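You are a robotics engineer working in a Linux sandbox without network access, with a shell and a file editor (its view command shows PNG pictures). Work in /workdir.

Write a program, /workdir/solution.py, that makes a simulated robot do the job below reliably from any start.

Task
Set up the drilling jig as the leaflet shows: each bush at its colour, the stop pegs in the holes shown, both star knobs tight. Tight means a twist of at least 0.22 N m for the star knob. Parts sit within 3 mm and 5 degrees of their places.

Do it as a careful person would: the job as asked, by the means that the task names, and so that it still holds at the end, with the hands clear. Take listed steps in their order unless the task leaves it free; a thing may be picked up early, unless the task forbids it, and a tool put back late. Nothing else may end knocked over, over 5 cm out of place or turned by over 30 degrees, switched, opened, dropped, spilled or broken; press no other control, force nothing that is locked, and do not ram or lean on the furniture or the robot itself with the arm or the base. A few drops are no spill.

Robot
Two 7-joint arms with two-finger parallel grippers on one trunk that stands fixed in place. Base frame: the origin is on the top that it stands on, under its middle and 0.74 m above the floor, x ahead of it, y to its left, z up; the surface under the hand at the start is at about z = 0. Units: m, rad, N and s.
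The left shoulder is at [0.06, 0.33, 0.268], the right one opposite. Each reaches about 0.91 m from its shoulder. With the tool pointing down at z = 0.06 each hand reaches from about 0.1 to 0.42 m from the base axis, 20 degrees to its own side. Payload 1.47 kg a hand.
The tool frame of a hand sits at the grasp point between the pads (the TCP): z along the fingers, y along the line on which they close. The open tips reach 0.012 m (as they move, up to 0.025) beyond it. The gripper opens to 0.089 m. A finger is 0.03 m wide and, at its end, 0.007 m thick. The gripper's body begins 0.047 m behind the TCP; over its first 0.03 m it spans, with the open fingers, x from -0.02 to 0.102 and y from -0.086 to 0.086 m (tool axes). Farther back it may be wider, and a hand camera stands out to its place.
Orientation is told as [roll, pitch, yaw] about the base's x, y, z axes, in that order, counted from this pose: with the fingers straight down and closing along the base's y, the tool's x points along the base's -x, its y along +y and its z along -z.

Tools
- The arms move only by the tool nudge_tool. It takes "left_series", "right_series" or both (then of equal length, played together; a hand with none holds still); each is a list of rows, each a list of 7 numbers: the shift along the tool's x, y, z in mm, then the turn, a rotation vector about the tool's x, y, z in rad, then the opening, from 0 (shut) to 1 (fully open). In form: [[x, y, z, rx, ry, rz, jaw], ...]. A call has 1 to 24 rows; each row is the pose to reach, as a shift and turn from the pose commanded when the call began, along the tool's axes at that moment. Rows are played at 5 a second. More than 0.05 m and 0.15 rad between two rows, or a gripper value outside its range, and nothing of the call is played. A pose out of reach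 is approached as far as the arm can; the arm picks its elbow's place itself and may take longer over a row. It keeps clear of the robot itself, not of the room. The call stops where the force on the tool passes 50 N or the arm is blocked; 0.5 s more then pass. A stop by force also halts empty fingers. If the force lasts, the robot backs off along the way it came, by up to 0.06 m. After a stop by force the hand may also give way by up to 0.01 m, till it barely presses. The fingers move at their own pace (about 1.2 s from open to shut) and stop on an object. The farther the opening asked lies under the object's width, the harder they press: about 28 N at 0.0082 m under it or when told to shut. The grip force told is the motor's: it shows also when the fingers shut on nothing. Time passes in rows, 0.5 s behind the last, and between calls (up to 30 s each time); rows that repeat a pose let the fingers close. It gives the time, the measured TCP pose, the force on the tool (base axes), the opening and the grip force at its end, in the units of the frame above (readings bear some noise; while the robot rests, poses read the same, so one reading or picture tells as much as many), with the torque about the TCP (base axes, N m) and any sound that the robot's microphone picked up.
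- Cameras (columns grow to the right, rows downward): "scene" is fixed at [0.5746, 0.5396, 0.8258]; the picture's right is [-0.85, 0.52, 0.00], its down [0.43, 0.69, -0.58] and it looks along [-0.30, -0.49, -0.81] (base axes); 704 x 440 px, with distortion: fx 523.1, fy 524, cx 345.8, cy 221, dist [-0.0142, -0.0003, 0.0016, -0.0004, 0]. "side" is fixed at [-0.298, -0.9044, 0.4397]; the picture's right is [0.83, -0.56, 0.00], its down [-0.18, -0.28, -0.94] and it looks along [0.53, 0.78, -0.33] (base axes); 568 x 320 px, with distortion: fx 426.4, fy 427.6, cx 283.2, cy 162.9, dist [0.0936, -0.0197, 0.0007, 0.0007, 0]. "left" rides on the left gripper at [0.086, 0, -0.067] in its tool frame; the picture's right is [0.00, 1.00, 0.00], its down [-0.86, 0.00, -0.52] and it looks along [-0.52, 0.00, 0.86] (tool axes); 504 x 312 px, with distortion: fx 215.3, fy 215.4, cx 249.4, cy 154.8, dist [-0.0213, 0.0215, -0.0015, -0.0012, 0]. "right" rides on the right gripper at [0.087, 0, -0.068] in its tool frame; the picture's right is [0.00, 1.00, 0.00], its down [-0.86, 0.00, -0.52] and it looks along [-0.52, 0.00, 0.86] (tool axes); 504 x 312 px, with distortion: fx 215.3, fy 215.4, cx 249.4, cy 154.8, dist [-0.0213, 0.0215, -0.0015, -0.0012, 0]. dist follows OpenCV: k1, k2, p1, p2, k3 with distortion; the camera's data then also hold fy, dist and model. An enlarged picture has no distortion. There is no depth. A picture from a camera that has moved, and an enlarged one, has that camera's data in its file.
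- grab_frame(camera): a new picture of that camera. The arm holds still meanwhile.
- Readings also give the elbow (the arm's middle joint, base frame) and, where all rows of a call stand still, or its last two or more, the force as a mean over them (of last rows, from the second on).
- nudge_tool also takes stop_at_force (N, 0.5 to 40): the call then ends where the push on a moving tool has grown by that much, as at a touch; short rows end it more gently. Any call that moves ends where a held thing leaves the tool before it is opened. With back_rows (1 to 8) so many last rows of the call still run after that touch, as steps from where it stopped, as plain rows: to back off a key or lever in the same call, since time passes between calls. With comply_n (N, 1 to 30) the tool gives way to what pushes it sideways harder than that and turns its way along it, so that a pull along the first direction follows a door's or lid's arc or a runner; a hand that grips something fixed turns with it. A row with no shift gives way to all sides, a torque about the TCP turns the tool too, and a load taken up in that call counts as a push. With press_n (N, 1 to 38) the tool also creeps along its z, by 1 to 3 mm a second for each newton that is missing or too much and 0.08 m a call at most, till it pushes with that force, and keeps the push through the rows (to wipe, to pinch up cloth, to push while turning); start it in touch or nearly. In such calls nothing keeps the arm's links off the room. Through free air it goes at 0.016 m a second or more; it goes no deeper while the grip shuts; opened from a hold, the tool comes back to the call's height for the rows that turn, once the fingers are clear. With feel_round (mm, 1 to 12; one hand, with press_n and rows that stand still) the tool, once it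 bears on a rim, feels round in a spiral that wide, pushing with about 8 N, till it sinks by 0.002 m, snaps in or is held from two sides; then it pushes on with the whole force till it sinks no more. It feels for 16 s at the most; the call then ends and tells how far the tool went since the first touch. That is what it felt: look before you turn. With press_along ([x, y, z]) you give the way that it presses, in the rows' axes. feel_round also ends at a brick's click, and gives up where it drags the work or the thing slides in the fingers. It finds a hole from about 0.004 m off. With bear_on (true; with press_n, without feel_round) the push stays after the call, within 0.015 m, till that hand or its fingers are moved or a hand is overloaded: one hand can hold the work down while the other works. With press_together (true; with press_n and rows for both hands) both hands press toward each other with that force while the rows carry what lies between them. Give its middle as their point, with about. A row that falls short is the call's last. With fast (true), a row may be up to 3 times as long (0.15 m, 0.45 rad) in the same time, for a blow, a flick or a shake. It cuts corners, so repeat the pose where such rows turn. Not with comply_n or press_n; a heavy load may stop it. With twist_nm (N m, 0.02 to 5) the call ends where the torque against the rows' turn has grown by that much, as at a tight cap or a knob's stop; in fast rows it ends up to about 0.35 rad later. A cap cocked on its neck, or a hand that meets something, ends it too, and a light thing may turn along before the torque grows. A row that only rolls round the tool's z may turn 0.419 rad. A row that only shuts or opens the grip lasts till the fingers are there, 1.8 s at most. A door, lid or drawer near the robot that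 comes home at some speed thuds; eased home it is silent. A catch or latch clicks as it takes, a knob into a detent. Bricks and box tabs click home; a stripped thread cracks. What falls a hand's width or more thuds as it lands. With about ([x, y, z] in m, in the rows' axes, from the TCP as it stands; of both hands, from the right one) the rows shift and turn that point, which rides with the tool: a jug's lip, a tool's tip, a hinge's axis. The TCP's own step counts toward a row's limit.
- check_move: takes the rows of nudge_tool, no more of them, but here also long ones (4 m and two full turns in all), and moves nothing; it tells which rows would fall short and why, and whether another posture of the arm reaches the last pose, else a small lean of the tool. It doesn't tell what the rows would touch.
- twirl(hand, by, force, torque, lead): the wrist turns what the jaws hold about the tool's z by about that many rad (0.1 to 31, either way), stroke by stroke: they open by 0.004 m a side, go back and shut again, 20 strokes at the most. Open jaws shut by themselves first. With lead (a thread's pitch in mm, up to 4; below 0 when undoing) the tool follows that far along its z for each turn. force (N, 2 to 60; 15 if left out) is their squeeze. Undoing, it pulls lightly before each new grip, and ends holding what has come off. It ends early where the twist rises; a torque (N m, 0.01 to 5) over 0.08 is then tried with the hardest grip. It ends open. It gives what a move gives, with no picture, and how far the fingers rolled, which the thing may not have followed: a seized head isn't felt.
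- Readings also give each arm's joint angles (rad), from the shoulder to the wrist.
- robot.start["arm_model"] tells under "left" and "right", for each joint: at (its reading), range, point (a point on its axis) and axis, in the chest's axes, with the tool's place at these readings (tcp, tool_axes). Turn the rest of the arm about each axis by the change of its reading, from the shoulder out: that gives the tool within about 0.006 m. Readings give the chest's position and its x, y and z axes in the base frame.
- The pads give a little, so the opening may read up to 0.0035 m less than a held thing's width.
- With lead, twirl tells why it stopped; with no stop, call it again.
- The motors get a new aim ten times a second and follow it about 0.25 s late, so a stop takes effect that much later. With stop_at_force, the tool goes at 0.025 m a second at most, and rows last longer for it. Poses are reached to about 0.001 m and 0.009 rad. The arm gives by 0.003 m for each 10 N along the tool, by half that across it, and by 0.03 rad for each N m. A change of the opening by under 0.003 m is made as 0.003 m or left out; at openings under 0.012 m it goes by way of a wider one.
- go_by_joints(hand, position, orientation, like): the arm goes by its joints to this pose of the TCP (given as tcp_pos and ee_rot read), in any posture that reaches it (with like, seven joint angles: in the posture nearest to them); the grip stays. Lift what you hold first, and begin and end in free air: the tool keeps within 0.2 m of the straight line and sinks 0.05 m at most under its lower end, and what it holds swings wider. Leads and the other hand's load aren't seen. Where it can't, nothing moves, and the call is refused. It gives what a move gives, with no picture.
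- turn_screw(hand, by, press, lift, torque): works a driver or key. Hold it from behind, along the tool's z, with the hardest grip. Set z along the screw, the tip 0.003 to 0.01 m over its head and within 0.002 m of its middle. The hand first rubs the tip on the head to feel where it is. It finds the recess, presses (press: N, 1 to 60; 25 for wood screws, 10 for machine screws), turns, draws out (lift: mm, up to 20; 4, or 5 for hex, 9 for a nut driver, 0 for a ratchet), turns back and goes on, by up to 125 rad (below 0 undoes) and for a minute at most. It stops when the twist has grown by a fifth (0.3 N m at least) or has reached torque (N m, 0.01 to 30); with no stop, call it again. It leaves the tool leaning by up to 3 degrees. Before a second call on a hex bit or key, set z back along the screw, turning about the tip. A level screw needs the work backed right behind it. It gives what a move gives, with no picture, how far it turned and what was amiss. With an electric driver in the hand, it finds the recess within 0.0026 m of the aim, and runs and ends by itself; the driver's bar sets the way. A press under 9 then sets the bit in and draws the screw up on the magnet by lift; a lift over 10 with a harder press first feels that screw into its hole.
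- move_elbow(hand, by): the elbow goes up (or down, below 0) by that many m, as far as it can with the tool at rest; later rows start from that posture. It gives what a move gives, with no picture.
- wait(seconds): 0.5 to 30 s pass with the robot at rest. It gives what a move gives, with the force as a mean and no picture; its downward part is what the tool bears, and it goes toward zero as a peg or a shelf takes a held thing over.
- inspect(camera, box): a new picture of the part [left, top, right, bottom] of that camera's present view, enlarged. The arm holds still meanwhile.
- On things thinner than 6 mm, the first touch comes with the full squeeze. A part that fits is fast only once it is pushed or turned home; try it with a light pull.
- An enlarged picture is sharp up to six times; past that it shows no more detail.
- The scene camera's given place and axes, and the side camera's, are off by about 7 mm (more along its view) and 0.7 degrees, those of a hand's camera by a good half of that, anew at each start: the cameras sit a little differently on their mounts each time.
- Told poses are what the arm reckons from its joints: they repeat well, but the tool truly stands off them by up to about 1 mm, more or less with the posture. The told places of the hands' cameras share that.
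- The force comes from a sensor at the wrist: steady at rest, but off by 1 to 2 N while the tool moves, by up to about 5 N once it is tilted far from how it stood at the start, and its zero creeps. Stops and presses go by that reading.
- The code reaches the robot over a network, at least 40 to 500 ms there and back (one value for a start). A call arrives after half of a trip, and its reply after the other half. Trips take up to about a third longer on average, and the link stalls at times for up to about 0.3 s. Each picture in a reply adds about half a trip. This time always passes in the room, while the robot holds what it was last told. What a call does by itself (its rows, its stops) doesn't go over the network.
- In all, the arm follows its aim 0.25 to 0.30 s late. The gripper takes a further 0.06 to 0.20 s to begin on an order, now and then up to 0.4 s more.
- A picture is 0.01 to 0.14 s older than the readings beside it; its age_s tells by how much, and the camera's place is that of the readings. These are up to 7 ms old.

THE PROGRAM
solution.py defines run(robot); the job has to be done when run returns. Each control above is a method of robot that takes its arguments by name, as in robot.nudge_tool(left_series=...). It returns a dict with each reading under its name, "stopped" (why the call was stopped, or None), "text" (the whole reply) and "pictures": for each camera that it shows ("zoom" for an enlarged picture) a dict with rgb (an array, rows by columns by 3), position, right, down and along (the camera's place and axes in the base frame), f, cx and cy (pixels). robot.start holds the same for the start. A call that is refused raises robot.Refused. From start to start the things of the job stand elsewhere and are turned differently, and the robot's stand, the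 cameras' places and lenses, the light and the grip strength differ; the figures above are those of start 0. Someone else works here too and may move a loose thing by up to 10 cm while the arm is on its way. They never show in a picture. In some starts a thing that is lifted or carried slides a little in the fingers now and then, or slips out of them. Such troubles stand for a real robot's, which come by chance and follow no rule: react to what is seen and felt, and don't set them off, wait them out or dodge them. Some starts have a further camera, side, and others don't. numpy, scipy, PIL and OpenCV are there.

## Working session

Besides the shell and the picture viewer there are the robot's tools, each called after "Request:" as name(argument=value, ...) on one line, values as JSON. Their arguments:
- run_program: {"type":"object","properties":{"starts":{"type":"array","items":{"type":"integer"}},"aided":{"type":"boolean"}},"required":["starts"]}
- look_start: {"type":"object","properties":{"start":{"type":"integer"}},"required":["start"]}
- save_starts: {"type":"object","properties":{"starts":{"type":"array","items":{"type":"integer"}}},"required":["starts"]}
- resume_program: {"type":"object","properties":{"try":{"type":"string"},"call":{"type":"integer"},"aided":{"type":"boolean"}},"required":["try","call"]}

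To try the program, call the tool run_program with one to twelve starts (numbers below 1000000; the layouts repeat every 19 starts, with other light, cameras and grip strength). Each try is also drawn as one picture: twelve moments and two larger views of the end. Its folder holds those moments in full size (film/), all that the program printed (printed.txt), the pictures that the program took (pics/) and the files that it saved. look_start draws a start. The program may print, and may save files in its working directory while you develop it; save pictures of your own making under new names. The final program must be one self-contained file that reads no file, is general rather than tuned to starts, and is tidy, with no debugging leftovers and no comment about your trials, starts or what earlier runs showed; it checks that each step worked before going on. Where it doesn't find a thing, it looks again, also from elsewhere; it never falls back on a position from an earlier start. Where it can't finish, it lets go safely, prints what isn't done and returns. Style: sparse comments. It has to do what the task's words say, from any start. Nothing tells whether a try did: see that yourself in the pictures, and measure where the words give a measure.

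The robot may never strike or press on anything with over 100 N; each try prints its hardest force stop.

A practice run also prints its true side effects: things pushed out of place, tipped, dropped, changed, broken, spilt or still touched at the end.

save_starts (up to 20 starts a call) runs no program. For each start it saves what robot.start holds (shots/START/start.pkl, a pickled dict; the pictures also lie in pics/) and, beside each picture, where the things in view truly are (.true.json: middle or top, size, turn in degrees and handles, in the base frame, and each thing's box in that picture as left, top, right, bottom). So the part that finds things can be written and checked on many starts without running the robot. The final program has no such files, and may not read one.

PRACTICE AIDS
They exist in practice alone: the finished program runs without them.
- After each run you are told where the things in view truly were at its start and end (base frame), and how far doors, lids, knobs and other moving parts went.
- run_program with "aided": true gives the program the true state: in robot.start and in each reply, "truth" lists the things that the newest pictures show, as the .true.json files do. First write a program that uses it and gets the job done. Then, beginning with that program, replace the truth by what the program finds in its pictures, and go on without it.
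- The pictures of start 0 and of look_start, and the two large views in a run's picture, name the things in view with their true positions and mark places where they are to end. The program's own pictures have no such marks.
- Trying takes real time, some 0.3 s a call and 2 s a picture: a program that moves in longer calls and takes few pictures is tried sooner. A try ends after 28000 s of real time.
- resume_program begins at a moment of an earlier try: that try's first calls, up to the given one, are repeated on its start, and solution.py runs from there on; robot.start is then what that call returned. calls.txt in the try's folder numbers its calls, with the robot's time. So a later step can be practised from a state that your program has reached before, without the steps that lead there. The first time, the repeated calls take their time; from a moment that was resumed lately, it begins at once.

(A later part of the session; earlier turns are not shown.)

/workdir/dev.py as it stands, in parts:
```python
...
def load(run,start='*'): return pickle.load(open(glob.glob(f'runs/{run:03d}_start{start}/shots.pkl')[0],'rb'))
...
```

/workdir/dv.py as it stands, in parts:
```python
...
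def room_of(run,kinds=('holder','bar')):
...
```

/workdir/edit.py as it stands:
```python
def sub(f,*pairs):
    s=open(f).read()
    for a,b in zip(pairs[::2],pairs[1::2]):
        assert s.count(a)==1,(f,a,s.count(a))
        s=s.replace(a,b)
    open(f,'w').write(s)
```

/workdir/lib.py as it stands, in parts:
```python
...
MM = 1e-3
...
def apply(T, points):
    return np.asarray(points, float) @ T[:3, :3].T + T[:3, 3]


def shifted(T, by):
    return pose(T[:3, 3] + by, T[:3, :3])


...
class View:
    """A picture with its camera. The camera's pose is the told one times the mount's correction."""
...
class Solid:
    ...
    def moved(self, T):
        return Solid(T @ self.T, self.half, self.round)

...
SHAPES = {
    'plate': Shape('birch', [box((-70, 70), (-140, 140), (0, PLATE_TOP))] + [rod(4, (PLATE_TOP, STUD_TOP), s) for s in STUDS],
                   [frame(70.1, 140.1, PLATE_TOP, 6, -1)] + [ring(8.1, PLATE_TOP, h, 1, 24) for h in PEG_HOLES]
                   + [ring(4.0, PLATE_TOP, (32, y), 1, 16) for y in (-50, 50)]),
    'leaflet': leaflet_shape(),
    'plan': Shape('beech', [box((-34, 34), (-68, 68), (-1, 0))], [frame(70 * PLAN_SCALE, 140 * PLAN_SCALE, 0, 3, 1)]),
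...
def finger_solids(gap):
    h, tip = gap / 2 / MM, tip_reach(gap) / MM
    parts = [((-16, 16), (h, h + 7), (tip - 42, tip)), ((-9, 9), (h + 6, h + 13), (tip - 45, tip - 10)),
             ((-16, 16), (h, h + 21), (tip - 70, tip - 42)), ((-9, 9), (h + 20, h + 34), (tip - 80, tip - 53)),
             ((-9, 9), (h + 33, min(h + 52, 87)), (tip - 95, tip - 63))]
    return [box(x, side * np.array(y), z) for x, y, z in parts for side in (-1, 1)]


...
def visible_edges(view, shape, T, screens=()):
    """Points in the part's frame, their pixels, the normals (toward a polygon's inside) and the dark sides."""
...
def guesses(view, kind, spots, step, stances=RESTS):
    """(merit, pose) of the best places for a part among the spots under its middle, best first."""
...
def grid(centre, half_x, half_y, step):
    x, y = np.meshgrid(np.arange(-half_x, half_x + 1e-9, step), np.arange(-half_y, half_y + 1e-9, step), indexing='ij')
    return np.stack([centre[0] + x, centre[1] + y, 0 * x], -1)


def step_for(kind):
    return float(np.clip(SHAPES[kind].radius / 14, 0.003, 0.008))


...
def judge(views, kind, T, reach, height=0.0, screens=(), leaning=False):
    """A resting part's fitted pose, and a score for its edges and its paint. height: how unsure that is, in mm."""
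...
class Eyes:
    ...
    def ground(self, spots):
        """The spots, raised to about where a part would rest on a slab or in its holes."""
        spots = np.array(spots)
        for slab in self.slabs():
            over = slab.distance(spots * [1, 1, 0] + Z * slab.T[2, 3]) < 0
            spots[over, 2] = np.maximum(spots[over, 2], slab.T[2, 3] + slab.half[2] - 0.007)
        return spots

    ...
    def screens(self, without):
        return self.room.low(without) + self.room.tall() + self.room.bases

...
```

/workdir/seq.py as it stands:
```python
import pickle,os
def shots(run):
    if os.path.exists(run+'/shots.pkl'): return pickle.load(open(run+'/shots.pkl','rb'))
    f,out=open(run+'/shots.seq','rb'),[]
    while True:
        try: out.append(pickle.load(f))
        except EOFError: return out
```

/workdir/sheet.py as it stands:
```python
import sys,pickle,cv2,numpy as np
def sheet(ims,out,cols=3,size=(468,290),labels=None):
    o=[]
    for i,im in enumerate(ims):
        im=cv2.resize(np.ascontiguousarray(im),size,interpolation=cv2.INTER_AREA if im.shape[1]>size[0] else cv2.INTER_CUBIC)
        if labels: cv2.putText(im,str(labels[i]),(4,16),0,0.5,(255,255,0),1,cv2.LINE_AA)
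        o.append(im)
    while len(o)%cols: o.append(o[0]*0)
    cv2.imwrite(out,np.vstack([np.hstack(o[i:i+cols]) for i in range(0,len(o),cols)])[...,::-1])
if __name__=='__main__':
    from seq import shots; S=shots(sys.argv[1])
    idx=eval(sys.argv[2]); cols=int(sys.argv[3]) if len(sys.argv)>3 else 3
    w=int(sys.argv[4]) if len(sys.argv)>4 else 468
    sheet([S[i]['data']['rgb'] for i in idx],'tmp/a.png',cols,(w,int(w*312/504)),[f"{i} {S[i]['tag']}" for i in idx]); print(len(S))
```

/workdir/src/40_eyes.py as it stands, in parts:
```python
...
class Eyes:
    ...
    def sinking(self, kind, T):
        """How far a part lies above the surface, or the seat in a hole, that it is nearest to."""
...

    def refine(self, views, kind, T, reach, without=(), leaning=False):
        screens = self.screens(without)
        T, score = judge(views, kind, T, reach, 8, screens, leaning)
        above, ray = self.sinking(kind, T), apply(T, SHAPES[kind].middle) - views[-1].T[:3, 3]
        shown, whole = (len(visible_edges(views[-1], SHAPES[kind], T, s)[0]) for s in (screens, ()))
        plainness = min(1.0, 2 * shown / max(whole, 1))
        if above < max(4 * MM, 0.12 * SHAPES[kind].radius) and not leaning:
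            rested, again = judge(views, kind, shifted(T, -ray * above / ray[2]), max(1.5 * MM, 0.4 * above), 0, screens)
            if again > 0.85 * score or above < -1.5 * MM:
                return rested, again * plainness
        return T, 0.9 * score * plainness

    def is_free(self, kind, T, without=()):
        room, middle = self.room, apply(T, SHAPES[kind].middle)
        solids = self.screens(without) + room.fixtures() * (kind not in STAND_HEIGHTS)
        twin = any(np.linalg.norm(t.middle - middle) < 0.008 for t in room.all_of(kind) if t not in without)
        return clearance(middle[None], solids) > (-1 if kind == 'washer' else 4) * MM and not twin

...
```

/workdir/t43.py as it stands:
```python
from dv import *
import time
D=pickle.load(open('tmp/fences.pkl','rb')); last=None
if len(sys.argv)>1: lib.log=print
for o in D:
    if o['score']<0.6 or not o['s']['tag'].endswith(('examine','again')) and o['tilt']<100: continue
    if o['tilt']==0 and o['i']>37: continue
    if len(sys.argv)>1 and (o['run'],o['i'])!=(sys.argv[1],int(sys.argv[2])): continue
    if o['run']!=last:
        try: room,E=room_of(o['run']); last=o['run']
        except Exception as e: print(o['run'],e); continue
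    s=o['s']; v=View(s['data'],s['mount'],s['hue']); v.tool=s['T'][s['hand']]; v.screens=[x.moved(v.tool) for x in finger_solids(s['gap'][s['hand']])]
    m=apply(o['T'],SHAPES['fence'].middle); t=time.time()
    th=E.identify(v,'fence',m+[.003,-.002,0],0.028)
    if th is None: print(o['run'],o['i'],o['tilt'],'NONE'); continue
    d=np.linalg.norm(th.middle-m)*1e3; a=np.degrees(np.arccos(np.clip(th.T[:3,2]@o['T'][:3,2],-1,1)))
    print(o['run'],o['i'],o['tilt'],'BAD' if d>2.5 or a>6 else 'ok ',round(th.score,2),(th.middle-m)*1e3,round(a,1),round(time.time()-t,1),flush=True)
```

```bash
cd /workdir && cat > t45.py <<'E'
from dv import *
D=pickle.load(open('tmp/fences.pkl','rb')); F=SHAPES['fence']
for key in [('024_start172',35),('024_start172',36),('024_start172',62),('022_start169',62),('022_start155',48),('022_start167',51)]:
    o=[o for o in D if (o['run'],o['i'])==key][0]; room,E=room_of(key[0])
    s=o['s']; v=View(s['data'],s['mount'],s['hue']); v.tool=s['T'][s['hand']]; v.screens=[x.moved(v.tool) for x in finger_solids(s['gap'][s['hand']])]
    m=apply(o['T'],F.middle); step=max(step_for('fence')*0.55,0.028/16)
    spots=E.ground(grid(m+[.003,-.002,0],.028,.028,step)).reshape(-1,3)
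    print(key,step,'true',judge([v],'fence',o['T'],1.5*MM,0,E.screens(()))[1])
    for merit,T in guesses(v,'fence',spots,step):
        if abs(T[2,2])>0.5: continue
        print('  guess',round(merit,2),(apply(T,F.middle)-m)*1e3,[(r,h,round(j[1],2),((apply(j[0],F.middle)-m)*1e3).round(1).tolist()) for r,h in ((6,0),(3,0),(3,8)) for j in [judge([v],'fence',T,r*MM,h,E.screens(()))]])
E
python3 t45.py
```

```text
('024_start172', 35) 0.00300477935622432 true 0.9141074991799708
  guess 0.57 [-0.96  0.05 -0.06] [(6, 0, 0.86, [0.0, -1.8, -0.1]), (3, 0, 0.79, [-0.4, -0.2, -0.1]), (3, 8, 0.76, [-1.0, 0.3, 2.2])]
  guess 0.51 [-0.96  0.05 -0.06] [(6, 0, 0.83, [0.0, -1.8, -0.1]), (3, 0, 0.79, [-0.4, -0.2, -0.1]), (3, 8, 0.76, [-1.0, 0.3, 2.3])]
('024_start172', 36) 0.00300477935622432 true 0.9562221388458422
  guess 0.65 [-0.96  0.05  0.06] [(6, 0, 0.85, [0.3, 0.0, 0.1]), (3, 0, 0.85, [0.3, 0.0, 0.1]), (3, 8, 0.84, [0.5, -0.2, 0.8])]
  guess 0.56 [-0.96  0.05  0.06] [(6, 0, 0.81, [0.3, 0.0, 0.1]), (3, 0, 0.81, [0.3, 0.0, 0.1]), (3, 8, 0.81, [0.6, -0.2, 1.1])]
('024_start172', 62) 0.00300477935622432 true 0.8663151641795618
  guess 0.57 [-0.96  0.05 -0.33] [(6, 0, 0.86, [0.4, -2.0, -0.3]), (3, 0, 0.79, [-0.2, -0.2, -0.3]), (3, 8, 0.79, [-0.8, 0.4, 2.2])]
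  guess 0.48 [-0.96  0.05 -0.33] [(6, 0, 0.82, [0.3, -1.9, -0.3]), (3, 0, 0.77, [-0.2, -0.2, -0.3]), (3, 8, 0.77, [-0.8, 0.4, 2.2])]
('022_start169', 62) 0.00300477935622432 true 0.7432904633344845
  guess 0.56 [-0.96  0.05 -0.02] [(6, 0, 0.75, [-0.0, 0.0, -0.0]), (3, 0, 0.75, [-0.0, 0.0, -0.0]), (3, 8, 0.82, [0.8, -1.0, -4.1])]
  guess 0.48 [-0.96  0.05 -0.02] [(6, 0, 0.8, [-0.0, 0.0, -0.0]), (3, 0, 0.79, [-0.0, 0.0, -0.0]), (3, 8, 0.86, [0.7, -0.9, -3.6])]
('022_start155', 48) 0.00300477935622432 true 1.008858994837193
  guess 0.68 [-0.96  0.05 -0.15] [(6, 0, 0.85, [0.2, -0.5, -0.1]), (3, 0, 0.79, [-0.6, -0.7, -0.1]), (3, 8, 1.01, [-2.5, 0.2, -8.1])]
  guess 0.62 [-0.96  0.05 -0.15] [(6, 0, 0.78, [-1.6, -1.1, -0.1]), (3, 0, 0.78, [-1.6, -1.1, -0.1]), (3, 8, 0.82, [-1.8, -1.0, -1.4])]
('022_start167', 51) 0.00300477935622432 true 0.8974498537202644
  guess 0.59 [-0.96  0.05  0.4 ] [(6, 0, 0.93, [0.3, -1.4, 0.4]), (3, 0, 0.9, [-0.2, 0.3, 0.4]), (3, 8, 0.89, [-0.2, 0.1, -0.1])]
  guess 0.54 [ 2.04 -2.96  0.4 ] [(6, 0, 0.93, [0.7, -2.2, 0.4]), (3, 0, 0.89, [0.8, -2.6, 0.4]), (3, 8, 0.87, [0.7, -2.4, 1.8])]
```

```bash
cd /workdir && cat > ed.py <<'E'
from edit import sub
import re
s=open('src/40_eyes.py').read()
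a=s.index('    def refine('); b=s.index('    def is_free(')
s=s[:a]+'''    def refine(self, views, kind, guess, reach, without=(), leaning=False):
        """A part's fitted pose and score; one that rests on something is preferred."""
        shape, screens = SHAPES[kind], self.screens(without)
        T, score = judge(views, kind, guess, reach, 8, screens, leaning)
        shown, whole = (len(visible_edges(views[-1], shape, T, s)[0]) for s in (screens, ()))
        rested, least = [], 0.85 * score * (self.sinking(kind, T) > -1.5 * MM)
        for start, width in [(T, 1.5 * MM)] * (not leaning) + [(guess, 3 * MM)] * (kind == 'fence'):
            above, ray = self.sinking(kind, start), apply(start, shape.middle) - views[-1].T[:3, 3]
            if above < 4 * MM:
                rested.append(judge(views, kind, shifted(start, -ray * above / ray[2]), width, 0, screens))
        T, score = max((f for f in rested if f[1] >= least), key=lambda f: f[1], default=(T, 0.9 * score))
        return T, score * min(1.0, 2 * shown / max(whole, 1))

'''+s[b:]
open('src/40_eyes.py','w').write(s)
E
python3 ed.py && ./mk && python3 t43.py | awk '{print}' | grep -v ' 0 ok\| 90 ok'; cat t31.py | head -40
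```

```text
2220 solution.py
020_start119 39 6 BAD 0.7 [ -4.01  -3.2  -17.29] 3.8 0.9
020_start119 58 6 ok  0.67 [ 0.72 -0.52  1.95] 4.5 0.8
020_start119 59 6 BAD 0.64 [-0.84  2.54 -4.78] 5.9 0.8
020_start132 37 0 BAD 0.88 [-2.42  2.63  3.52] 6.3 0.7
021_start147 34 5 BAD 0.67 [ 0.7  -0.36 -3.34] 12.5 0.8
021_start147 35 5 ok  0.87 [ 0.41 -0.53 -0.9 ] 1.5 0.9
021_start147 47 5 BAD 0.9 [-1.08 -0.91 -3.03] 1.8 0.9
024_start172 64 90 BAD 0.87 [-0.61  2.4   0.91] 0.0 0.8
024_start172 72 180 ok  0.74 [-0.2   0.04  0.  ] 0.9 0.6
024_start176 36 6 BAD 0.69 [ -4.18  -4.31 -17.15] 4.5 0.9
024_start176 47 6 ok  0.9 [ 0.16 -0.03  0.01] 0.7 0.8
from dv import *
import dv
for run in sys.argv[1:]:
    room,E=room_of(run); view_of(run,0); S=dv._C[run]; out=[]
    stock=[int(l.split()[3]) for l in open(f'runs/{run}/log.txt').read().split('STOCK')[0].split('\n') if 'picture' in l][-1]
    for i,s in enumerate(S):
        if not s['tag'].endswith('examine') or s['data']['f']/215.3<2.2 or (i>stock and run!='021_start147'): continue
        v=view_of(run,i); p=v.on_level(np.array([v.width/2,v.height/2]),0.015)
        t=E.identify(v,'washer',p,0.022)
        if t:
            c=[(np.linalg.norm(apply(t.T,[0,0,TNAMES[x['name']][1]*MM])-x['centre']),x['tilt']) for x in v.truth if TNAMES.get(x['name'],(0,))[0]==t.kind]
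            d,tl=min(c,default=(9,0)); out.append(f"{i}:{t.kind} {t.score:.2f}"+(f' t{np.degrees(tilt_of(t.T)):.0f}' if tilt_of(t.T)>0.1 else '')+(f' BAD({d*1e3:.0f})' if d>0.003 or abs(tl-np.degrees(tilt_of(t.T)))>10 else ''))
    print(run,' | '.join(out),flush=True)
```

```bash
cd /workdir && cat > ed.py <<'E'
from edit import sub
sub('src/40_eyes.py',"[(guess, 3 * MM)] * (kind == 'fence'):","[(guess, 3 * MM)] * (kind == 'fence' and abs(guess[2, 2]) < 0.5):")
E
python3 ed.py && sed -i "s/\* (kind == 'fence' and abs(guess\[2, 2\]) < 0.5)/* bool(kind == 'fence' and abs(guess[2, 2]) < 0.5)/" src/40_eyes.py && ./mk && python3 t43.py | awk '{print}' | grep -v ' 0 ok\| 90 ok'; python3 t31.py 024_start171 024_start180 021_start147
```

```text
2220 solution.py
020_start119 39 6 ok  0.69 [ 0.31  0.22 -1.46] 3.7 0.8
020_start119 58 6 ok  0.67 [ 0.72 -0.52  1.95] 4.5 0.8
020_start119 59 6 BAD 0.64 [-0.19  1.47  0.92] 7.8 0.8
020_start132 37 0 BAD 0.88 [-2.42  2.63  3.52] 6.3 0.7
021_start147 34 5 BAD 0.57 [3.54 0.22 2.26] 10.5 0.7
021_start147 35 5 ok  0.87 [ 0.41 -0.53 -0.9 ] 1.5 0.9
021_start147 47 5 ok  0.84 [-1.47 -1.02 -1.01] 1.4 0.8
024_start172 64 90 BAD 0.87 [-0.61  2.4   0.91] 0.0 0.7
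024_start172 72 180 ok  0.74 [-0.2  -0.55  1.51] 1.1 0.5
024_start176 36 6 BAD 0.66 [1.4  0.97 2.47] 4.5 0.8
024_start176 47 6 ok  0.9 [ 0.16 -0.03  0.01] 0.7 0.7
024_start171 32:washer 0.94 | 33:washer 0.94 | 34:washer 0.92 | 38:knob 0.76 | 39:knob 0.89 | 41:yellow 0.85 | 44:peg 0.74 | 45:peg 0.75
024_start180 33:washer 0.45 BAD(174) | 34:washer 0.92 | 35:knob 0.88 | 36:knob 0.89 | 38:washer 0.91 | 43:yellow 0.85 | 46:peg 0.78 | 47:peg 0.70
021_start147 32:washer 0.92 | 33:washer 0.92 | 39:knob 0.77 | 40:knob 0.89 | 42:yellow 0.91 | 45:peg 0.74 | 46:peg 0.79 | 88:knob 0.72 t180 | 89:knob 0.78 t180 | 90:knob 0.71 t180 | 93:knob 0.74 t180 | 94:knob 0.69 t180 | 103:knob 0.78 t180 | 104:knob 0.70 t180 | 105:knob 0.71 t180 | 119:knob 0.75 t180 | 122:knob 0.74 t180 | 123:knob 0.69 t180 | 132:knob 0.70 t180 | 134:knob 0.75 t180 | 143:knob 0.71 t180 | 144:knob 0.77 t180 | 145:knob 0.70 t180 | 147:knob 0.59 t180 | 148:knob 0.70 t180 | 157:knob 0.74 t180 | 158:knob 0.79 t180 | 160:washer 0.49 BAD(415) | 163:knob 0.70 t180 | 173:knob 0.70 t180 | 175:knob 0.68 t180 | 176:knob 0.68 t180 | 186:knob 0.67 t180 | 189:knob 0.72 t180 | 192:knob 0.70 t180 | 194:knob 0.77 t180 | 195:knob 0.70 t180 | 197:yellow 0.90 | 199:peg 0.73 | 200:knob 0.74 t180 | 201:knob 0.72 t180 | 202:peg 0.72 | 204:knob 0.73 t180 | 205:knob 0.67 t180 | 216:knob 0.77 t180 | 217:knob 0.70 t180 | 218:knob 0.71 t180 | 232:knob 0.75 t180 | 233:knob 0.76 t180 | 234:knob 0.71 t180 | 237:washer 0.46 BAD(418) | 249:knob 0.71 t180 | 250:knob 0.75 t180 | 261:washer 0.43 BAD(476) | 262:knob 0.70 t180 | 265:knob 0.76 t180 | 266:knob 0.74 t180 | 272:yellow 0.85 | 291:knob 0.73 t180 | 293:knob 0.70 t180 | 294:knob 0.76 t180 | 295:knob 0.72 t180 | 297:washer 0.47 BAD(416) | 299:peg 0.82 | 300:peg 0.81 | 309:knob 0.72 t180 | 312:knob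 0.67 t180 | 323:knob 0.67 t180 | 325:knob 0.75 t180 | 326:knob 0.75 t180 | 327:knob 0.74 t180
```

```bash
cd /workdir && for r in 184 171 180 189 179; do echo == $r; grep -n -B7 -A12 "TROUBLE" runs/024_start$r/log.txt | grep -v 'tried' | cut -c1-190 | head -48; done
```

```text
== 184
369-   #175 l nudge_tool 0.6s t=338.3 2  p [463.  186.  104.9] F [0.8 0.2 0.6] gap 48.0 
370-   #177 l nudge_tool 0.7s t=340.0 2  p [462.8 186.1 104.8] F [0.4 0.2 0.4] gap 69.8 
371-   #178 l picture 59 pick.look_again zoom 2.0
372-again riser 0.79 [-0.072 -0.009  0.   ] 0.1
373-   #179 l nudge_tool 2.1s t=344.1 8 {'stop_at_force': 5} p [462.5 186.7  34.4] F [0.2 0.1 0.4] gap 49.9 
374-   #180 l nudge_tool 0.8s t=345.9 2  p [462.4 186.7  34.5] F [0.3 0.2 0.4] gap 25.4 
375-   #181 l nudge_tool 1.0s t=347.4 2  p [462.5 186.7  34.5] F [0.4 0.1 0.4] gap 49.9 
376:TROUBLE the fingers missed the riser block
377-   #182 l wait 0.7s t=348.8 0 {'seconds': 0.7} p [462.5 186.7  34.5] F [0.1 0.2 0.3] gap 49.9 
378-   #183 l nudge_tool 0.6s t=350.0 2  p [462.5 186.7  34.5] F [0.3 0.2 0.4] gap 49.9 
379-   #184 l nudge_tool 1.9s t=353.8 8 {'stop_at_force': 10} p [461.9 186.8 109.7] F [ 0.3  0.  -0.1] gap 49.9 
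380-   #185 r wait 0.6s t=355.2 0 {'seconds': 0.7} p [ 200.5 -329.7  560.4] F [ 0.5 -0.3  0. ] gap 88.9 
381-   #186 r nudge_tool 0.6s t=356.3 2  p [ 201.  -329.1  560.4] F [ 0.5 -0.4  0.3] gap 88.9 
382-STEP riser (10, 100, 18.0) 1
383-   #188 l nudge_tool 0.5s t=357.5 1  p [461.9 186.3 150.3] F [ 0.5 -0.2  0.1] gap 49.9 
384-   #189 l go_by_joints 1.0s t=359.3 0  p [412.9 205.5 263. ] F [0.4 0.  0. ] gap 49.9 q [ 0.32 -0.65  0.02  2.65  0.02  0.74 -0.02] 
385-   #190 l picture 60 glance.overview zoom 1.0
386-candidates riser [(0.6, [466.0, 94.0, 15.0]), (0.38, [463.0, -65.0, 33.0]), (0.35, [466.0, -149.0, 33.0]), (0.28, [412.0, -65.0, 33.0]), (0.27, [409.0, -89.0, 33.0])]
387-   #191 l go_by_joints 1.5s t=362.1 0  p [469.5  92.1 146.8] F [0.1 0.  0.2] gap 49.9 q [ 0.47  0.11  0.06  2.16 -0.    0.87  0.  ] 
388-   #192 l picture 61 pursue.examine zoom 2.1
== 171
306-   #146 l nudge_tool 0.8s t=271.9 2  p [127.  -21.3 104. ] F [ 0.5  0.4 -0.5] gap 88.8 
307-   #148 l nudge_tool 0.7s t=273.4 2  p [127.2 -21.5 104.4] F [ 0.5  0.1 -0.4] gap 70.1 
308-   #149 l picture 51 pick.look_again zoom 2.1
309-again riser 0.87 [0.371 0.593 0.   ] 0.1
310-   #150 l nudge_tool 2.0s t=277.2 8 {'stop_at_force': 5} p [127.5 -21.   34.7] F [ 0.5  0.5 -0.7] gap 49.9 
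311-   #151 l nudge_tool 1.0s t=278.8 2  p [127.5 -20.9  34.7] F [ 0.5  0.3 -0.8] gap 24.7 
312-   #152 l nudge_tool 0.7s t=280.2 2  p [127.5 -20.9  34.6] F [ 0.6  0.3 -0.7] gap 49.9 
313:TROUBLE the fingers missed the riser block
314-   #153 l wait 0.9s t=281.5 0 {'seconds': 0.7} p [127.5 -20.9  34.6] F [ 0.6  0.2 -0.7] gap 49.9 
315-   #154 l nudge_tool 0.6s t=282.6 2  p [127.5 -20.9  34.6] F [ 0.5  0.3 -0.9] gap 49.9 
316-   #155 l nudge_tool 1.8s t=286.2 8 {'stop_at_force': 10} p [127.8 -20.9 109.9] F [ 0.2 -0.2 -0.5] gap 49.9 
317-   #156 r wait 0.6s t=287.5 0 {'seconds': 0.7} p [ 200.  -329.7  560.1] F [ 0.2  0.3 -0.2] gap 48.0 
318-   #157 r nudge_tool 0.5s t=288.6 2  p [ 200.  -329.7  560.1] F [ 0.1  0.3 -0.3] gap 48.0 
319-STEP riser (10, 100, 18.0) 1
320-   #159 l nudge_tool 0.4s t=289.6 1  p [127.9 -21.1 150.8] F [ 0.7 -0.4 -0.3] gap 49.9 
321-   #160 l go_by_joints 1.3s t=292.0 0  p [199.4 330.  559.7] F [ 0.9  0.1 -0.5] gap 49.9 q [ 0.   -0.7  -0.    1.57  0.    2.27  0.  ] 
322-   #161 r go_by_joints 1.4s t=294.4 0  p [118.  -64.6 264.1] F [0.1 0.1 0. ] gap 48.0 q [ 1.34 -1.14  0.02  2.87  0.02  1.02 -0.02] 
323-   #162 r picture 52 glance.overview zoom 1.0
324-candidates riser [(0.6, [123.0, 74.0, 15.0]), (0.28, [-66.0, -46.0, 18.0]), (0.22, [336.0, -175.0, 30.0]), (0.21, [-75.0, -151.0, 18.0]), (0.21, [-66.0, 56.0, 18.0])]
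325-   #163 r go_by_joints 1.5s t=297.8 0  p [ 199.6 -330.   560.5] F [ 0.6 -0.1 -0.2] gap 48.0 q [ 0.   -0.7   0.    1.56  0.    2.27  0.  ] 
== 180
914-   #659 r nudge_tool 0.8s t=1281.5 6  p [ 474.5 -157.6  110. ] F [ 0.6 -0.6 -0.4] gap 50.5 
915-   #661 r nudge_tool 0.5s t=1283.0 2  p [ 474.5 -157.6  110.1] F [ 0.5 -0.3 -0.1] gap 56.4 
916-   #662 r picture 115 pick.look_again zoom 3.4
917-again blue 0.86 [-0.113  0.     0.   ] 0.0
918-   #663 r nudge_tool 1.6s t=1286.9 8 {'stop_at_force': 5} p [ 474.5 -157.7   40.3] F [ 0.6 -0.5  0. ] gap 36.3 
919-   #664 r nudge_tool 0.9s t=1288.6 2  p [ 474.6 -157.7   40.3] F [ 0.7 -0.5 -0.2] gap 11.2 
920-   #665 r nudge_tool 0.7s t=1290.1 2  p [ 474.6 -157.7   40.2] F [ 0.6 -0.4 -0.1] gap 36.3 
921:TROUBLE the fingers missed the blue bush
922-   #666 l wait 0.5s t=1291.5 0 {'seconds': 0.7} p [200.3 330.4 560. ] F [-0.3  0.5  0.4] gap 50.2 
923-   #667 l nudge_tool 0.5s t=1292.6 2  p [200.3 330.4 560. ] F [-0.4  0.4  0.3] gap 50.2 
924-   #668 r wait 0.6s t=1294.0 0 {'seconds': 0.7} p [ 474.6 -157.7   40.2] F [ 0.6 -0.3 -0.1] gap 36.3 
925-   #669 r nudge_tool 0.5s t=1295.1 2  p [ 474.6 -157.7   40.2] F [ 0.5 -0.5 -0.1] gap 36.3 
926-   #670 r nudge_tool 1.5s t=1298.8 8 {'stop_at_force': 10} p [ 474.3 -157.6  115.4] F [ 0.4 -0.8 -0.2] gap 36.3 
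927-STEP blue (0, -54, 0.5) 1
928-   #671 r go_by_joints 1.0s t=1301.2 0  p [ 430.6 -150.1  264.4] F [ 0.5 -0.7 -0.1] gap 36.3 q [ 0.51 -0.47  0.02  2.5  -0.27  0.77  0.68] 
929-   #672 r picture 116 glance.overview zoom 1.0
930-candidates blue [(0.41, [450.0, -243.0, 6.0])]
931-   #673 r go_by_joints 0.7s t=1303.1 0  p [ 450.9 -243.6  130.6] F [ 0.4 -0.5 -0.4] gap 36.3 q [ 0.22 -0.09 -0.    2.44 -0.    0.79  0.4 ] 
932-   #674 r picture 117 pursue.examine zoom 3.0
== 189
745-   #502 r nudge_tool 0.7s t=1043.7 2  p [ 210.7 -215.6  102.3] F [-0.1 -0.4  0.2] gap 64.8 
746-   #504 r nudge_tool 0.7s t=1045.5 2  p [ 210.7 -215.6  102.3] F [ 0.1 -0.6  0.2] gap 68.9 
747-   #505 r picture 110 pick.look_again zoom 2.6
748-again knob 0.93 [0.509 0.295 0.   ] 0.1
749-   #506 r nudge_tool 1.8s t=1049.9 7 {'stop_at_force': 5} p [ 202.  -219.5   33. ] F [ 0.1 -0.3  0.5] gap 48.9 
750-   #507 r nudge_tool 0.8s t=1052.0 2  p [ 202.  -219.5   33. ] F [ 0.  -0.3  0.5] gap 23.5 
751-   #508 r nudge_tool 0.7s t=1053.8 2  p [ 202.  -219.5   33. ] F [-0.1 -0.4  0.4] gap 48.9 
752:TROUBLE the fingers missed the star knob
753-   #509 l wait 0.6s t=1055.3 0 {'seconds': 0.7} p [199.9 329.9 560.3] F [0.1 0.  0.2] gap 70.5 
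754-   #510 l nudge_tool 0.5s t=1056.5 2  p [199.9 329.9 560.3] F [0.3 0.  0.4] gap 70.5 
755-   #511 r wait 0.7s t=1058.1 0 {'seconds': 0.7} p [ 202.  -219.5   33. ] F [-0.3 -0.4  0.3] gap 48.9 
756-   #512 r nudge_tool 0.6s t=1059.4 2  p [ 202.  -219.5   33. ] F [ 0.1 -0.3  0.2] gap 48.9 
757-   #513 r nudge_tool 1.9s t=1063.3 8 {'stop_at_force': 10} p [ 201.  -220.2  108. ] F [-0.1 -0.6  0. ] gap 48.9 
758-STEP knob (10, -100, 64.5) 5
759-   #515 r nudge_tool 0.5s t=1064.7 1  p [ 201.1 -220.1  149.5] F [ 0.4 -0.6 -0.2] gap 48.9 
760-   #516 r go_by_joints 0.8s t=1066.2 0  p [ 207.5 -214.9  267.7] F [-0.6 -0.9  0.7] gap 48.9 q [ 0.65 -1.33  0.01  2.82  0.01  1.45 -0.01] 
761-   #517 r picture 111 glance.overview zoom 1.0
762-candidates knob [(0.48, [-42.0, -28.0, 18.0]), (0.39, [235.0, -298.0, 18.0])]
763-   #519 r nudge_tool 0.8s t=1070.7 4  p [ 207.  -215.   419.9] F [-0.1 -0.3  0.2] gap 48.9 
764-   #520 r go_by_joints 1.6s t=1073.8 0  p [ -83.2 -119.4  420.3] F [-0.3 -0.2  0.3] gap 48.9 q [ 2.35 -0.78  0.03  2.17 -0.22  1.66 -1.96] 
== 179
351-plans riser 23 0.94 r g0.23 lean0.00 gap50 r0.629 tw-1.7 | 0.96 l g0.60 lean0.30 gap50 r0.162 tw-0.1 | 1.05 l g0.73 lean0.15 gap50 r0.175 tw-0.1
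352-   #178 r go_by_joints 2.5s t=347.5 0  p [218.7 279.4 150. ] F [ 0.   0.  -0.1] gap 48.0 q [ 1.34  0.62 -0.03  1.41  0.02  1.12  1.7 ] 
353-   #179 r nudge_tool 0.7s t=348.6 2  p [218.  279.  104.1] F [-0.1 -0.1  0.2] gap 48.0 
354-   #181 r nudge_tool 0.9s t=350.5 2  p [218.  278.9 104.1] F [-0.1 -0.1  0.1] gap 69.8 
355-   #182 r picture 64 pick.look_again zoom 2.2
356-again riser 0.85 [-0.946  0.399  0.   ] 0.0
357-   #183 r nudge_tool 2.5s t=354.4 8 {'stop_at_force': 5} p [218.3 280.1  53. ] F [-0.2  0.1  0.5] gap 49.9 stopped in row 8 (right hand): touch [line]
358:TROUBLE the fingers met something on their way to the riser block
359-   #184 l wait 1.6s t=355.7 0 {'seconds': 0.7} p [200.4 330.3 560.2] F [-0.4  0.5  0.1] gap 88.9 
360-   #185 l nudge_tool 1.1s t=356.8 2  p [200.4 330.3 560.2] F [-0.2  0.6  0.2] gap 88.9 
361-   #186 r wait 1.2s t=358.2 0 {'seconds': 0.7} p [217.5 279.4  53.2] F [ 0.2 -0.2  1. ] gap 49.9 
362-   #187 r nudge_tool 1.0s t=359.3 2  p [217.5 279.4  53.2] F [0.  0.  0.9] gap 49.9 
363-   #188 r nudge_tool 2.1s t=363.0 8 {'stop_at_force': 10} p [217.3 279.3 128.1] F [0. 0. 0.] gap 49.9 
364-STEP riser (10, 100, 18.0) 1
365-   #189 r go_by_joints 1.3s t=365.5 0  p [ 296.8 -146.7  344.2] F [ 0.  -0.2 -0.1] gap 49.9 q [ 0.63 -0.61  0.02  2.26  0.01  1.49  0.84] 
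366-   #190 r go_by_joints 1.0s t=367.4 0  p [ 199.8 -329.9  560.4] F [0.2 0.  0.2] gap 49.9 q [-0.   -0.7   0.    1.56  0.    2.27  0.  ] 
367-   #191 l go_by_joints 1.2s t=369.8 0  p [218.  280.6 267.2] F [-0.7  0.5  0.5] gap 88.9 q [ 0.3  -1.43  0.    2.83  0.    1.54 -0.01] 
368-   #192 l picture 65 glance.overview zoom 1.0
369-candidates riser [(0.61, [262.0, 312.0, 15.0]), (0.27, [-51.0, 277.0, 18.0]), (0.25, [-48.0, 85.0, 18.0]), (0.2, [-63.0, 34.0, 18.0])]
370-   #193 l go_by_joints 1.1s t=372.3 0  p [265.3 311.7 147.1] F [-0.3  0.7  0.5] gap 88.9 q [ 0.09 -0.96  0.    3.    0.    1.11  0.  ] 
--
931-   #666 r nudge_tool 1.0s t=1336.8 2  p [ 289.9 -114.4   40.4] F [ 0.4  0.  -0.1] gap 21.5 
932-   #667 r picture 125 pick.note_hold zoom 4.6
933-hold blue 0.75 0.73 [-0.292 -0.292 -0.002] [ 0.038  0.35  -0.034]
934-   #668 r nudge_tool 1.3s t=1338.8 3 {'stop_at_force': 35} p [ 290.2 -114.7   65.2] F [ 0.6 -0.2 -0.7] gap 21.5 
935-   #669 r nudge_tool 0.9s t=1340.0 3  p [ 290.1 -114.3  105.7] F [ 0.7 -0.2 -0.6] gap 21.5 
936-   #671 r nudge_tool 1.1s t=1341.6 3  p [ 289.9 -114.1  220.8] F [ 0.6  0.  -0.1] gap 21.5 
937-   #672 r go_by_joints 1.3s t=1343.1 0  p [313.9  25.2 223.2] F [-0.3 -0.2 -1.1] gap 11.3 q [ 0.85 -0.1   0.1   2.16  0.01  1.08 -0.3 ] heard: thud | stopped (right hand): the held thing
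938:TROUBLE the right arm was stopped on its way: stopped (right hand): the held thing left the tool; the commanded pose is now the measured one
939-   #673 l wait 0.6s t=1344.5 0 {'seconds': 0.7} p [200.3 329.4 560.3] F [0.4 0.  0.8] gap 49.5 
940-   #674 l nudge_tool 0.4s t=1345.6 2  p [200.3 329.4 560.3] F [ 0.4 -0.1  0.9] gap 49.5 
941-   #675 r wait 0.6s t=1347.0 0 {'seconds': 0.7} p [314.5  24.  223.8] F [ 0.5  0.  -0.3] gap 11.3 
942-   #676 r nudge_tool 0.4s t=1348.1 2  p [315.8  23.1 224.6] F [ 0.6 -0.4 -0.2] gap 11.3 
943-   #677 r nudge_tool 0.6s t=1349.6 2  p [315.7  23.2 224.6] F [ 0.6 -0.2 -0.1] gap 29.3 
944-STEP blue (0, -54, 0.5) 1
945-   #678 r go_by_joints 1.0s t=1351.8 0  p [ 200.5 -330.3  560. ] F [ 0.8 -0.3 -0.5] gap 29.3 q [-0.   -0.7   0.    1.57  0.    2.27  0.  ] 
946-   #679 l go_by_joints 1.1s t=1354.4 0  p [287.4  57.4 263.5] F [-0.6 -0.3  1.1] gap 49.5 q [ 0.86 -0.73  0.01  2.7   0.02  0.78 -0.01] 
947-   #680 l picture 126 glance.overview zoom 1.0
948-candidates blue [(0.28, [441.0, 38.0, 20.0])]
949-   #681 l go_by_joints 0.9s t=1356.8 0  p [441.2  38.2 144.6] F [0.4 0.2 1.2] gap 49.5 q [ 0.72  0.13 -0.07  2.13  0.01  0.87 -0.01] 
950-   #682 l picture 127 pursue.examine zoom 2.4
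```

```bash
cd /workdir && grep -n "STEP.* [1-9]$" runs/024_start*/log.txt | cut -c1-100; awk '/STEP knob \(10, -100, 64.5\) 0/{on=1} /STEP knob \(10, -100, 64.5\) 5/{on=0} on' runs/024_start189/log.txt | grep -v '^   #' | cut -c1-220
```

```text
runs/024_start171/log.txt:319:STEP riser (10, 100, 18.0) 1
runs/024_start171/log.txt:554:STEP knob (10, 100, 64.5) 1
runs/024_start172/log.txt:658:STEP knob (10, -100, 64.5) 1
runs/024_start172/log.txt:891:STEP green (0, -18, 0.5) 1
runs/024_start179/log.txt:364:STEP riser (10, 100, 18.0) 1
runs/024_start179/log.txt:647:STEP knob (10, -100, 64.5) 1
runs/024_start179/log.txt:944:STEP blue (0, -54, 0.5) 1
runs/024_start180/log.txt:350:STEP riser (10, 100, 18.0) 1
runs/024_start180/log.txt:404:STEP riser (10, -100, 18.0) 1
runs/024_start180/log.txt:637:STEP knob (10, -100, 64.5) 1
runs/024_start180/log.txt:927:STEP blue (0, -54, 0.5) 1
runs/024_start184/log.txt:382:STEP riser (10, 100, 18.0) 1
runs/024_start184/log.txt:598:STEP knob (10, 100, 64.5) 1
runs/024_start184/log.txt:683:STEP knob (10, -100, 64.5) 1
runs/024_start189/log.txt:649:STEP knob (10, -100, 64.5) 1
runs/024_start189/log.txt:678:STEP knob (10, -100, 64.5) 2
runs/024_start189/log.txt:707:STEP knob (10, -100, 64.5) 3
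runs/024_start189/log.txt:736:STEP knob (10, -100, 64.5) 4
runs/024_start189/log.txt:758:STEP knob (10, -100, 64.5) 5
runs/024_start189/log.txt:820:STEP knob (10, -100, 64.5) 6
STEP knob (10, -100, 64.5) 0
plans knob 47 2.35 r g0.60 lean0.30 gap49 r0.166 tw0.4 | 2.35 r g0.60 lean0.30 gap49 r0.166 tw-0.6 | 2.58 r g0.83 lean0.30 gap49 r0.159 tw0.4
again knob 0.86 [ 0.074 -0.319  0.   ] 0.5
hold knob 0.54 0.67 [-0.202 -0.334 -0.02 ] [-0.155 -0.11   0.099]
held knob 0.77 [ 0.016 -0.052 -0.009] [ 0.075 -0.039  0.006] across 0.05 along -0.02
>> set down [-0.087 -0.203  0.218]
STEP knob (10, -100, 64.5) 1
plans knob 89 0.39 l g0.00 lean0.00 gap49 r0.568 tw1.7 | 0.40 l g0.00 lean0.00 gap49 r0.568 tw-1.5 | 0.79 l g0.40 lean0.00 gap49 r0.568 tw1.7
   !! refused go_by_joints go_by_joints was refused: it found no way there; nothing moved
   !! refused go_by_joints go_by_joints was refused: it found no way there; nothing moved
   !! refused go_by_joints go_by_joints was refused: it found no way there; nothing moved
   !! refused go_by_joints go_by_joints was refused: it found no way there; nothing moved
again knob 0.91 [ 0.658 -0.107  0.   ] 0.1
hold knob 0.67 0.76 [-0.553 -0.254 -0.032] [ 0.061 -0.048 -0.006]
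held knob 0.81 [-0.045 -0.031  0.074] [ 0.079  0.021 -0.103] across 0.04 along 0.08
>> set down [-0.187  0.132  0.193]
STEP knob (10, -100, 64.5) 2
plans knob 89 0.39 l g0.00 lean0.00 gap49 r0.568 tw1.7 | 0.40 l g0.00 lean0.00 gap49 r0.568 tw-1.5 | 0.79 l g0.40 lean0.00 gap49 r0.568 tw1.7
   !! refused go_by_joints go_by_joints was refused: it found no way there; nothing moved
   !! refused go_by_joints go_by_joints was refused: it found no way there; nothing moved
   !! refused go_by_joints go_by_joints was refused: it found no way there; nothing moved
   !! refused go_by_joints go_by_joints was refused: it found no way there; nothing moved
again knob 0.92 [-0.533  0.061  0.   ] 0.1
hold knob 0.66 0.74 [-0.16   0.374 -0.024] [ 0.07  -0.122  0.066]
held knob 0.81 [-0.069 -0.03   0.108] [ 0.038  0.004 -0.063] across 0.04 along 0.12
>> set down [ 0.061 -0.064  0.192]
STEP knob (10, -100, 64.5) 3
plans knob 89 0.39 l g0.00 lean0.00 gap49 r0.568 tw1.7 | 0.40 l g0.00 lean0.00 gap49 r0.568 tw-1.5 | 0.79 l g0.40 lean0.00 gap49 r0.568 tw1.7
   !! refused go_by_joints go_by_joints was refused: it found no way there; nothing moved
   !! refused go_by_joints go_by_joints was refused: it found no way there; nothing moved
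   !! refused go_by_joints go_by_joints was refused: it found no way there; nothing moved
   !! refused go_by_joints go_by_joints was refused: it found no way there; nothing moved
again knob 0.92 [ 0.13  -0.103  0.   ] 0.2
hold knob 0.68 0.76 [-0.115 -0.105 -0.021] [ 0.06  -0.047  0.198]
held knob 0.81 [-0.032 -0.016  0.091] [ 0.04   0.044 -0.043] across 0.05 along 0.09
>> set down [0.407 0.005 0.291]
STEP knob (10, -100, 64.5) 4
plans knob 97 0.40 l g0.00 lean0.00 gap49 r0.568 tw-1.5 | 0.39 l g0.00 lean0.00 gap49 r0.568 tw1.7 | 0.79 l g0.40 lean0.00 gap49 r0.568 tw1.7
   !! refused go_by_joints go_by_joints was refused: it found no way there; nothing moved
   !! refused go_by_joints go_by_joints was refused: it found no way there; nothing moved
   !! refused go_by_joints go_by_joints was refused: it found no way there; nothing moved
   !! refused go_by_joints go_by_joints was refused: it found no way there; nothing moved
again knob 0.93 [0.509 0.295 0.   ] 0.1
TROUBLE the fingers missed the star knob
```

```bash
cd /workdir && sed -n 630,680p runs/024_start189/log.txt | cut -c1-200; grep -c "refused" runs/02[0-4]*/log.txt | grep -v ':0'; grep -n "go_by_joints" runs/024_start189/calls.txt | sed -n 1,3p | cut -c1-300; grep -n -i "refus" runs/024_start189/calls.txt | head -5 | cut -c1-400
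```

```text
again knob 0.86 [ 0.074 -0.319  0.   ] 0.5
   #412 r nudge_tool 1.6s t=889.0 8 {'stop_at_force': 5} p [ 194.  -231.9   33.2] F [ 0.6 -0.5  0.4] gap 49.1 
   #413 r nudge_tool 1.1s t=890.9 2  p [ 193.9 -232.    33.3] F [ 0.7 -0.3  0.6] gap 34.3 
   #414 r picture 99 pick.note_hold zoom 4.0
hold knob 0.54 0.67 [-0.202 -0.334 -0.02 ] [-0.155 -0.11   0.099]
   #415 r nudge_tool 1.5s t=893.2 3 {'stop_at_force': 35} p [ 194.  -232.1   57.3] F [ 0.3 -0.4  0.1] gap 34.3 
   #416 r nudge_tool 1.1s t=894.6 3  p [ 201.2 -222.4   96.1] F [ 0.4 -0.5  0.2] gap 34.3 
   #418 r nudge_tool 0.9s t=896.7 2  p [ 200.7 -222.8  149.6] F [ 0.5 -0.4  0.1] gap 34.3 
   #419 r go_by_joints 1.2s t=898.2 0  p [ 204.  -218.5  150.2] F [ 0.6 -0.6  0. ] gap 34.3 q [ 0.57 -0.71 -0.    2.84  0.07  1.3   0.19] 
   #420 r nudge_tool 1.0s t=899.4 2  p [ 204.1 -218.7   93. ] F [ 0.7 -0.3  0.6] gap 34.3 
   #422 r picture 100 set_down.has_slid zoom 2.9
held knob 0.77 [ 0.016 -0.052 -0.009] [ 0.075 -0.039  0.006] across 0.05 along -0.02
   #423 r nudge_tool 2.6s t=903.5 6 {'stop_at_force': 4} p [ 204.1 -218.8   41. ] F [ 0.4 -0.2  0. ] gap 34.3 
   #424 r nudge_tool 2.1s t=906.4 12 {'stop_at_force': 2.5} p [ 204.1 -218.7   33.3] F [ 0.  -0.4  0.8] gap 34.3 stopped in row 10 (right hand): touch [line]
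>> set down [-0.087 -0.203  0.218]
   #425 r nudge_tool 1.1s t=908.1 2  p [ 204.2 -218.6   33.3] F [ 0.2 -0.3  0.6] gap 41.6 
   #426 r nudge_tool 1.1s t=910.2 3 {'stop_at_force': 6} p [ 212.2 -215.5   61.8] F [ 0.3 -0.5  0.3] gap 42.1 
   #427 r nudge_tool 0.6s t=911.4 1  p [ 224.3 -211.7  100.6] F [ 0.6 -0.1  0.6] gap 42.1 
   #428 r nudge_tool 0.8s t=913.0 2  p [ 224.1 -211.8  100.3] F [ 0.2 -0.2  0.2] gap 64.8 
STEP knob (10, -100, 64.5) 1
plans knob 89 0.39 l g0.00 lean0.00 gap49 r0.568 tw1.7 | 0.40 l g0.00 lean0.00 gap49 r0.568 tw-1.5 | 0.79 l g0.40 lean0.00 gap49 r0.568 tw1.7
   #430 r nudge_tool 0.7s t=917.0 2  p [ 223.7 -211.7  150.4] F [ 0.3 -0.4  0.5] gap 64.8 
   #431 r go_by_joints 1.3s t=919.5 0  p [ 199.8 -329.9  560.3] F [-0.3 -0.1  0.4] gap 64.8 q [ 0.   -0.7  -0.    1.57  0.    2.27  0.  ] 
   !! refused go_by_joints go_by_joints was refused: it found no way there; nothing moved
   !! refused go_by_joints go_by_joints was refused: it found no way there; nothing moved
   !! refused go_by_joints go_by_joints was refused: it found no way there; nothing moved
   !! refused go_by_joints go_by_joints was refused: it found no way there; nothing moved
   #432 r go_by_joints 1.3s t=923.9 0  p [ 211.1 -215.5  149.7] F [ 0.5 -0.2  0.3] gap 64.8 q [ 0.6  -0.87  0.    2.93  0.04  1.22  0.24] 
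   #433 r nudge_tool 0.6s t=925.1 2  p [ 211.2 -215.7  102.2] F [-0.1 -0.3  0.4] gap 64.8 
   #435 r nudge_tool 0.6s t=926.9 2  p [ 211.2 -215.7  102.3] F [ 0.1 -0.4  0.6] gap 68.9 
   #436 r picture 101 pick.look_again zoom 2.6
again knob 0.91 [ 0.658 -0.107  0.   ] 0.1
   #437 r nudge_tool 1.7s t=931.4 7 {'stop_at_force': 5} p [ 202.5 -219.3   33.5] F [ 0.  -0.6  0.4] gap 48.9 
   #438 r nudge_tool 1.1s t=933.3 2  p [ 202.3 -219.3   33.5] F [-0.2 -0.6  0.5] gap 34.8 
   #439 r picture 102 pick.note_hold zoom 3.8
hold knob 0.67 0.76 [-0.553 -0.254 -0.032] [ 0.061 -0.048 -0.006]
   #440 r nudge_tool 1.6s t=935.7 3 {'stop_at_force': 35} p [ 202.9 -219.9   58. ] F [ 0.  -0.5 -0.4] gap 34.8 
   #441 r nudge_tool 1.0s t=937.1 2  p [ 207.4 -216.9   98.1] F [-0.1 -0.6 -0.2] gap 34.8 
   #443 r nudge_tool 0.8s t=939.1 1  p [ 201.8 -219.3   93.3] F [ 0.2 -0.5  0. ] gap 34.8 
   #445 r picture 103 set_down.has_slid zoom 2.8
held knob 0.81 [-0.045 -0.031  0.074] [ 0.079  0.021 -0.103] across 0.04 along 0.08
   #446 r nudge_tool 2.3s t=942.9 6 {'stop_at_force': 4} p [ 201.3 -219.5   41.2] F [ 0.2 -0.4  0.1] gap 34.8 
   #447 r nudge_tool 2.0s t=945.8 12 {'stop_at_force': 2.5} p [ 201.6 -219.1   33.7] F [ 0.  -0.4  0.5] gap 34.8 stopped in row 11 (right hand): touch [line]
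>> set down [-0.187  0.132  0.193]
   #448 r nudge_tool 0.8s t=947.2 2  p [ 201.6 -219.1   33.6] F [ 0.3 -0.3  0.1] gap 41.6 
   #449 r nudge_tool 0.9s t=949.2 3 {'stop_at_force': 6} p [ 206.  -217.7   63.4] F [0.1 0.  0.2] gap 41.6 
   #450 r nudge_tool 0.4s t=950.3 1  p [ 212.6 -215.1  102.7] F [ 0.4 -0.2  0.3] gap 41.6 
   #451 r nudge_tool 0.6s t=952.0 2  p [ 212.6 -215.2  102.5] F [ 0.  -0.6  0.2] gap 64.8 
STEP knob (10, -100, 64.5) 2
plans knob 89 0.39 l g0.00 lean0.00 gap49 r0.568 tw1.7 | 0.40 l g0.00 lean0.00 gap49 r0.568 tw-1.5 | 0.79 l g0.40 lean0.00 gap49 r0.568 tw1.7
   #453 r nudge_tool 0.5s t=956.0 2  p [ 212.  -215.7  149.8] F [-0.2 -0.2  0.5] gap 64.8 
runs/020_start119/log.txt:1
runs/021_start141/log.txt:3
runs/022_start155/log.txt:5
runs/022_start158/log.txt:1
runs/022_start163/log.txt:35
runs/022_start168/log.txt:6
runs/022_start169/log.txt:4
runs/024_start176/log.txt:1
runs/024_start179/log.txt:2
runs/024_start180/log.txt:1
runs/024_start189/log.txt:16
3:3 6.1 s go_by_joints
4:4 10.1 s go_by_joints
5:5 12.5 s go_by_joints
```

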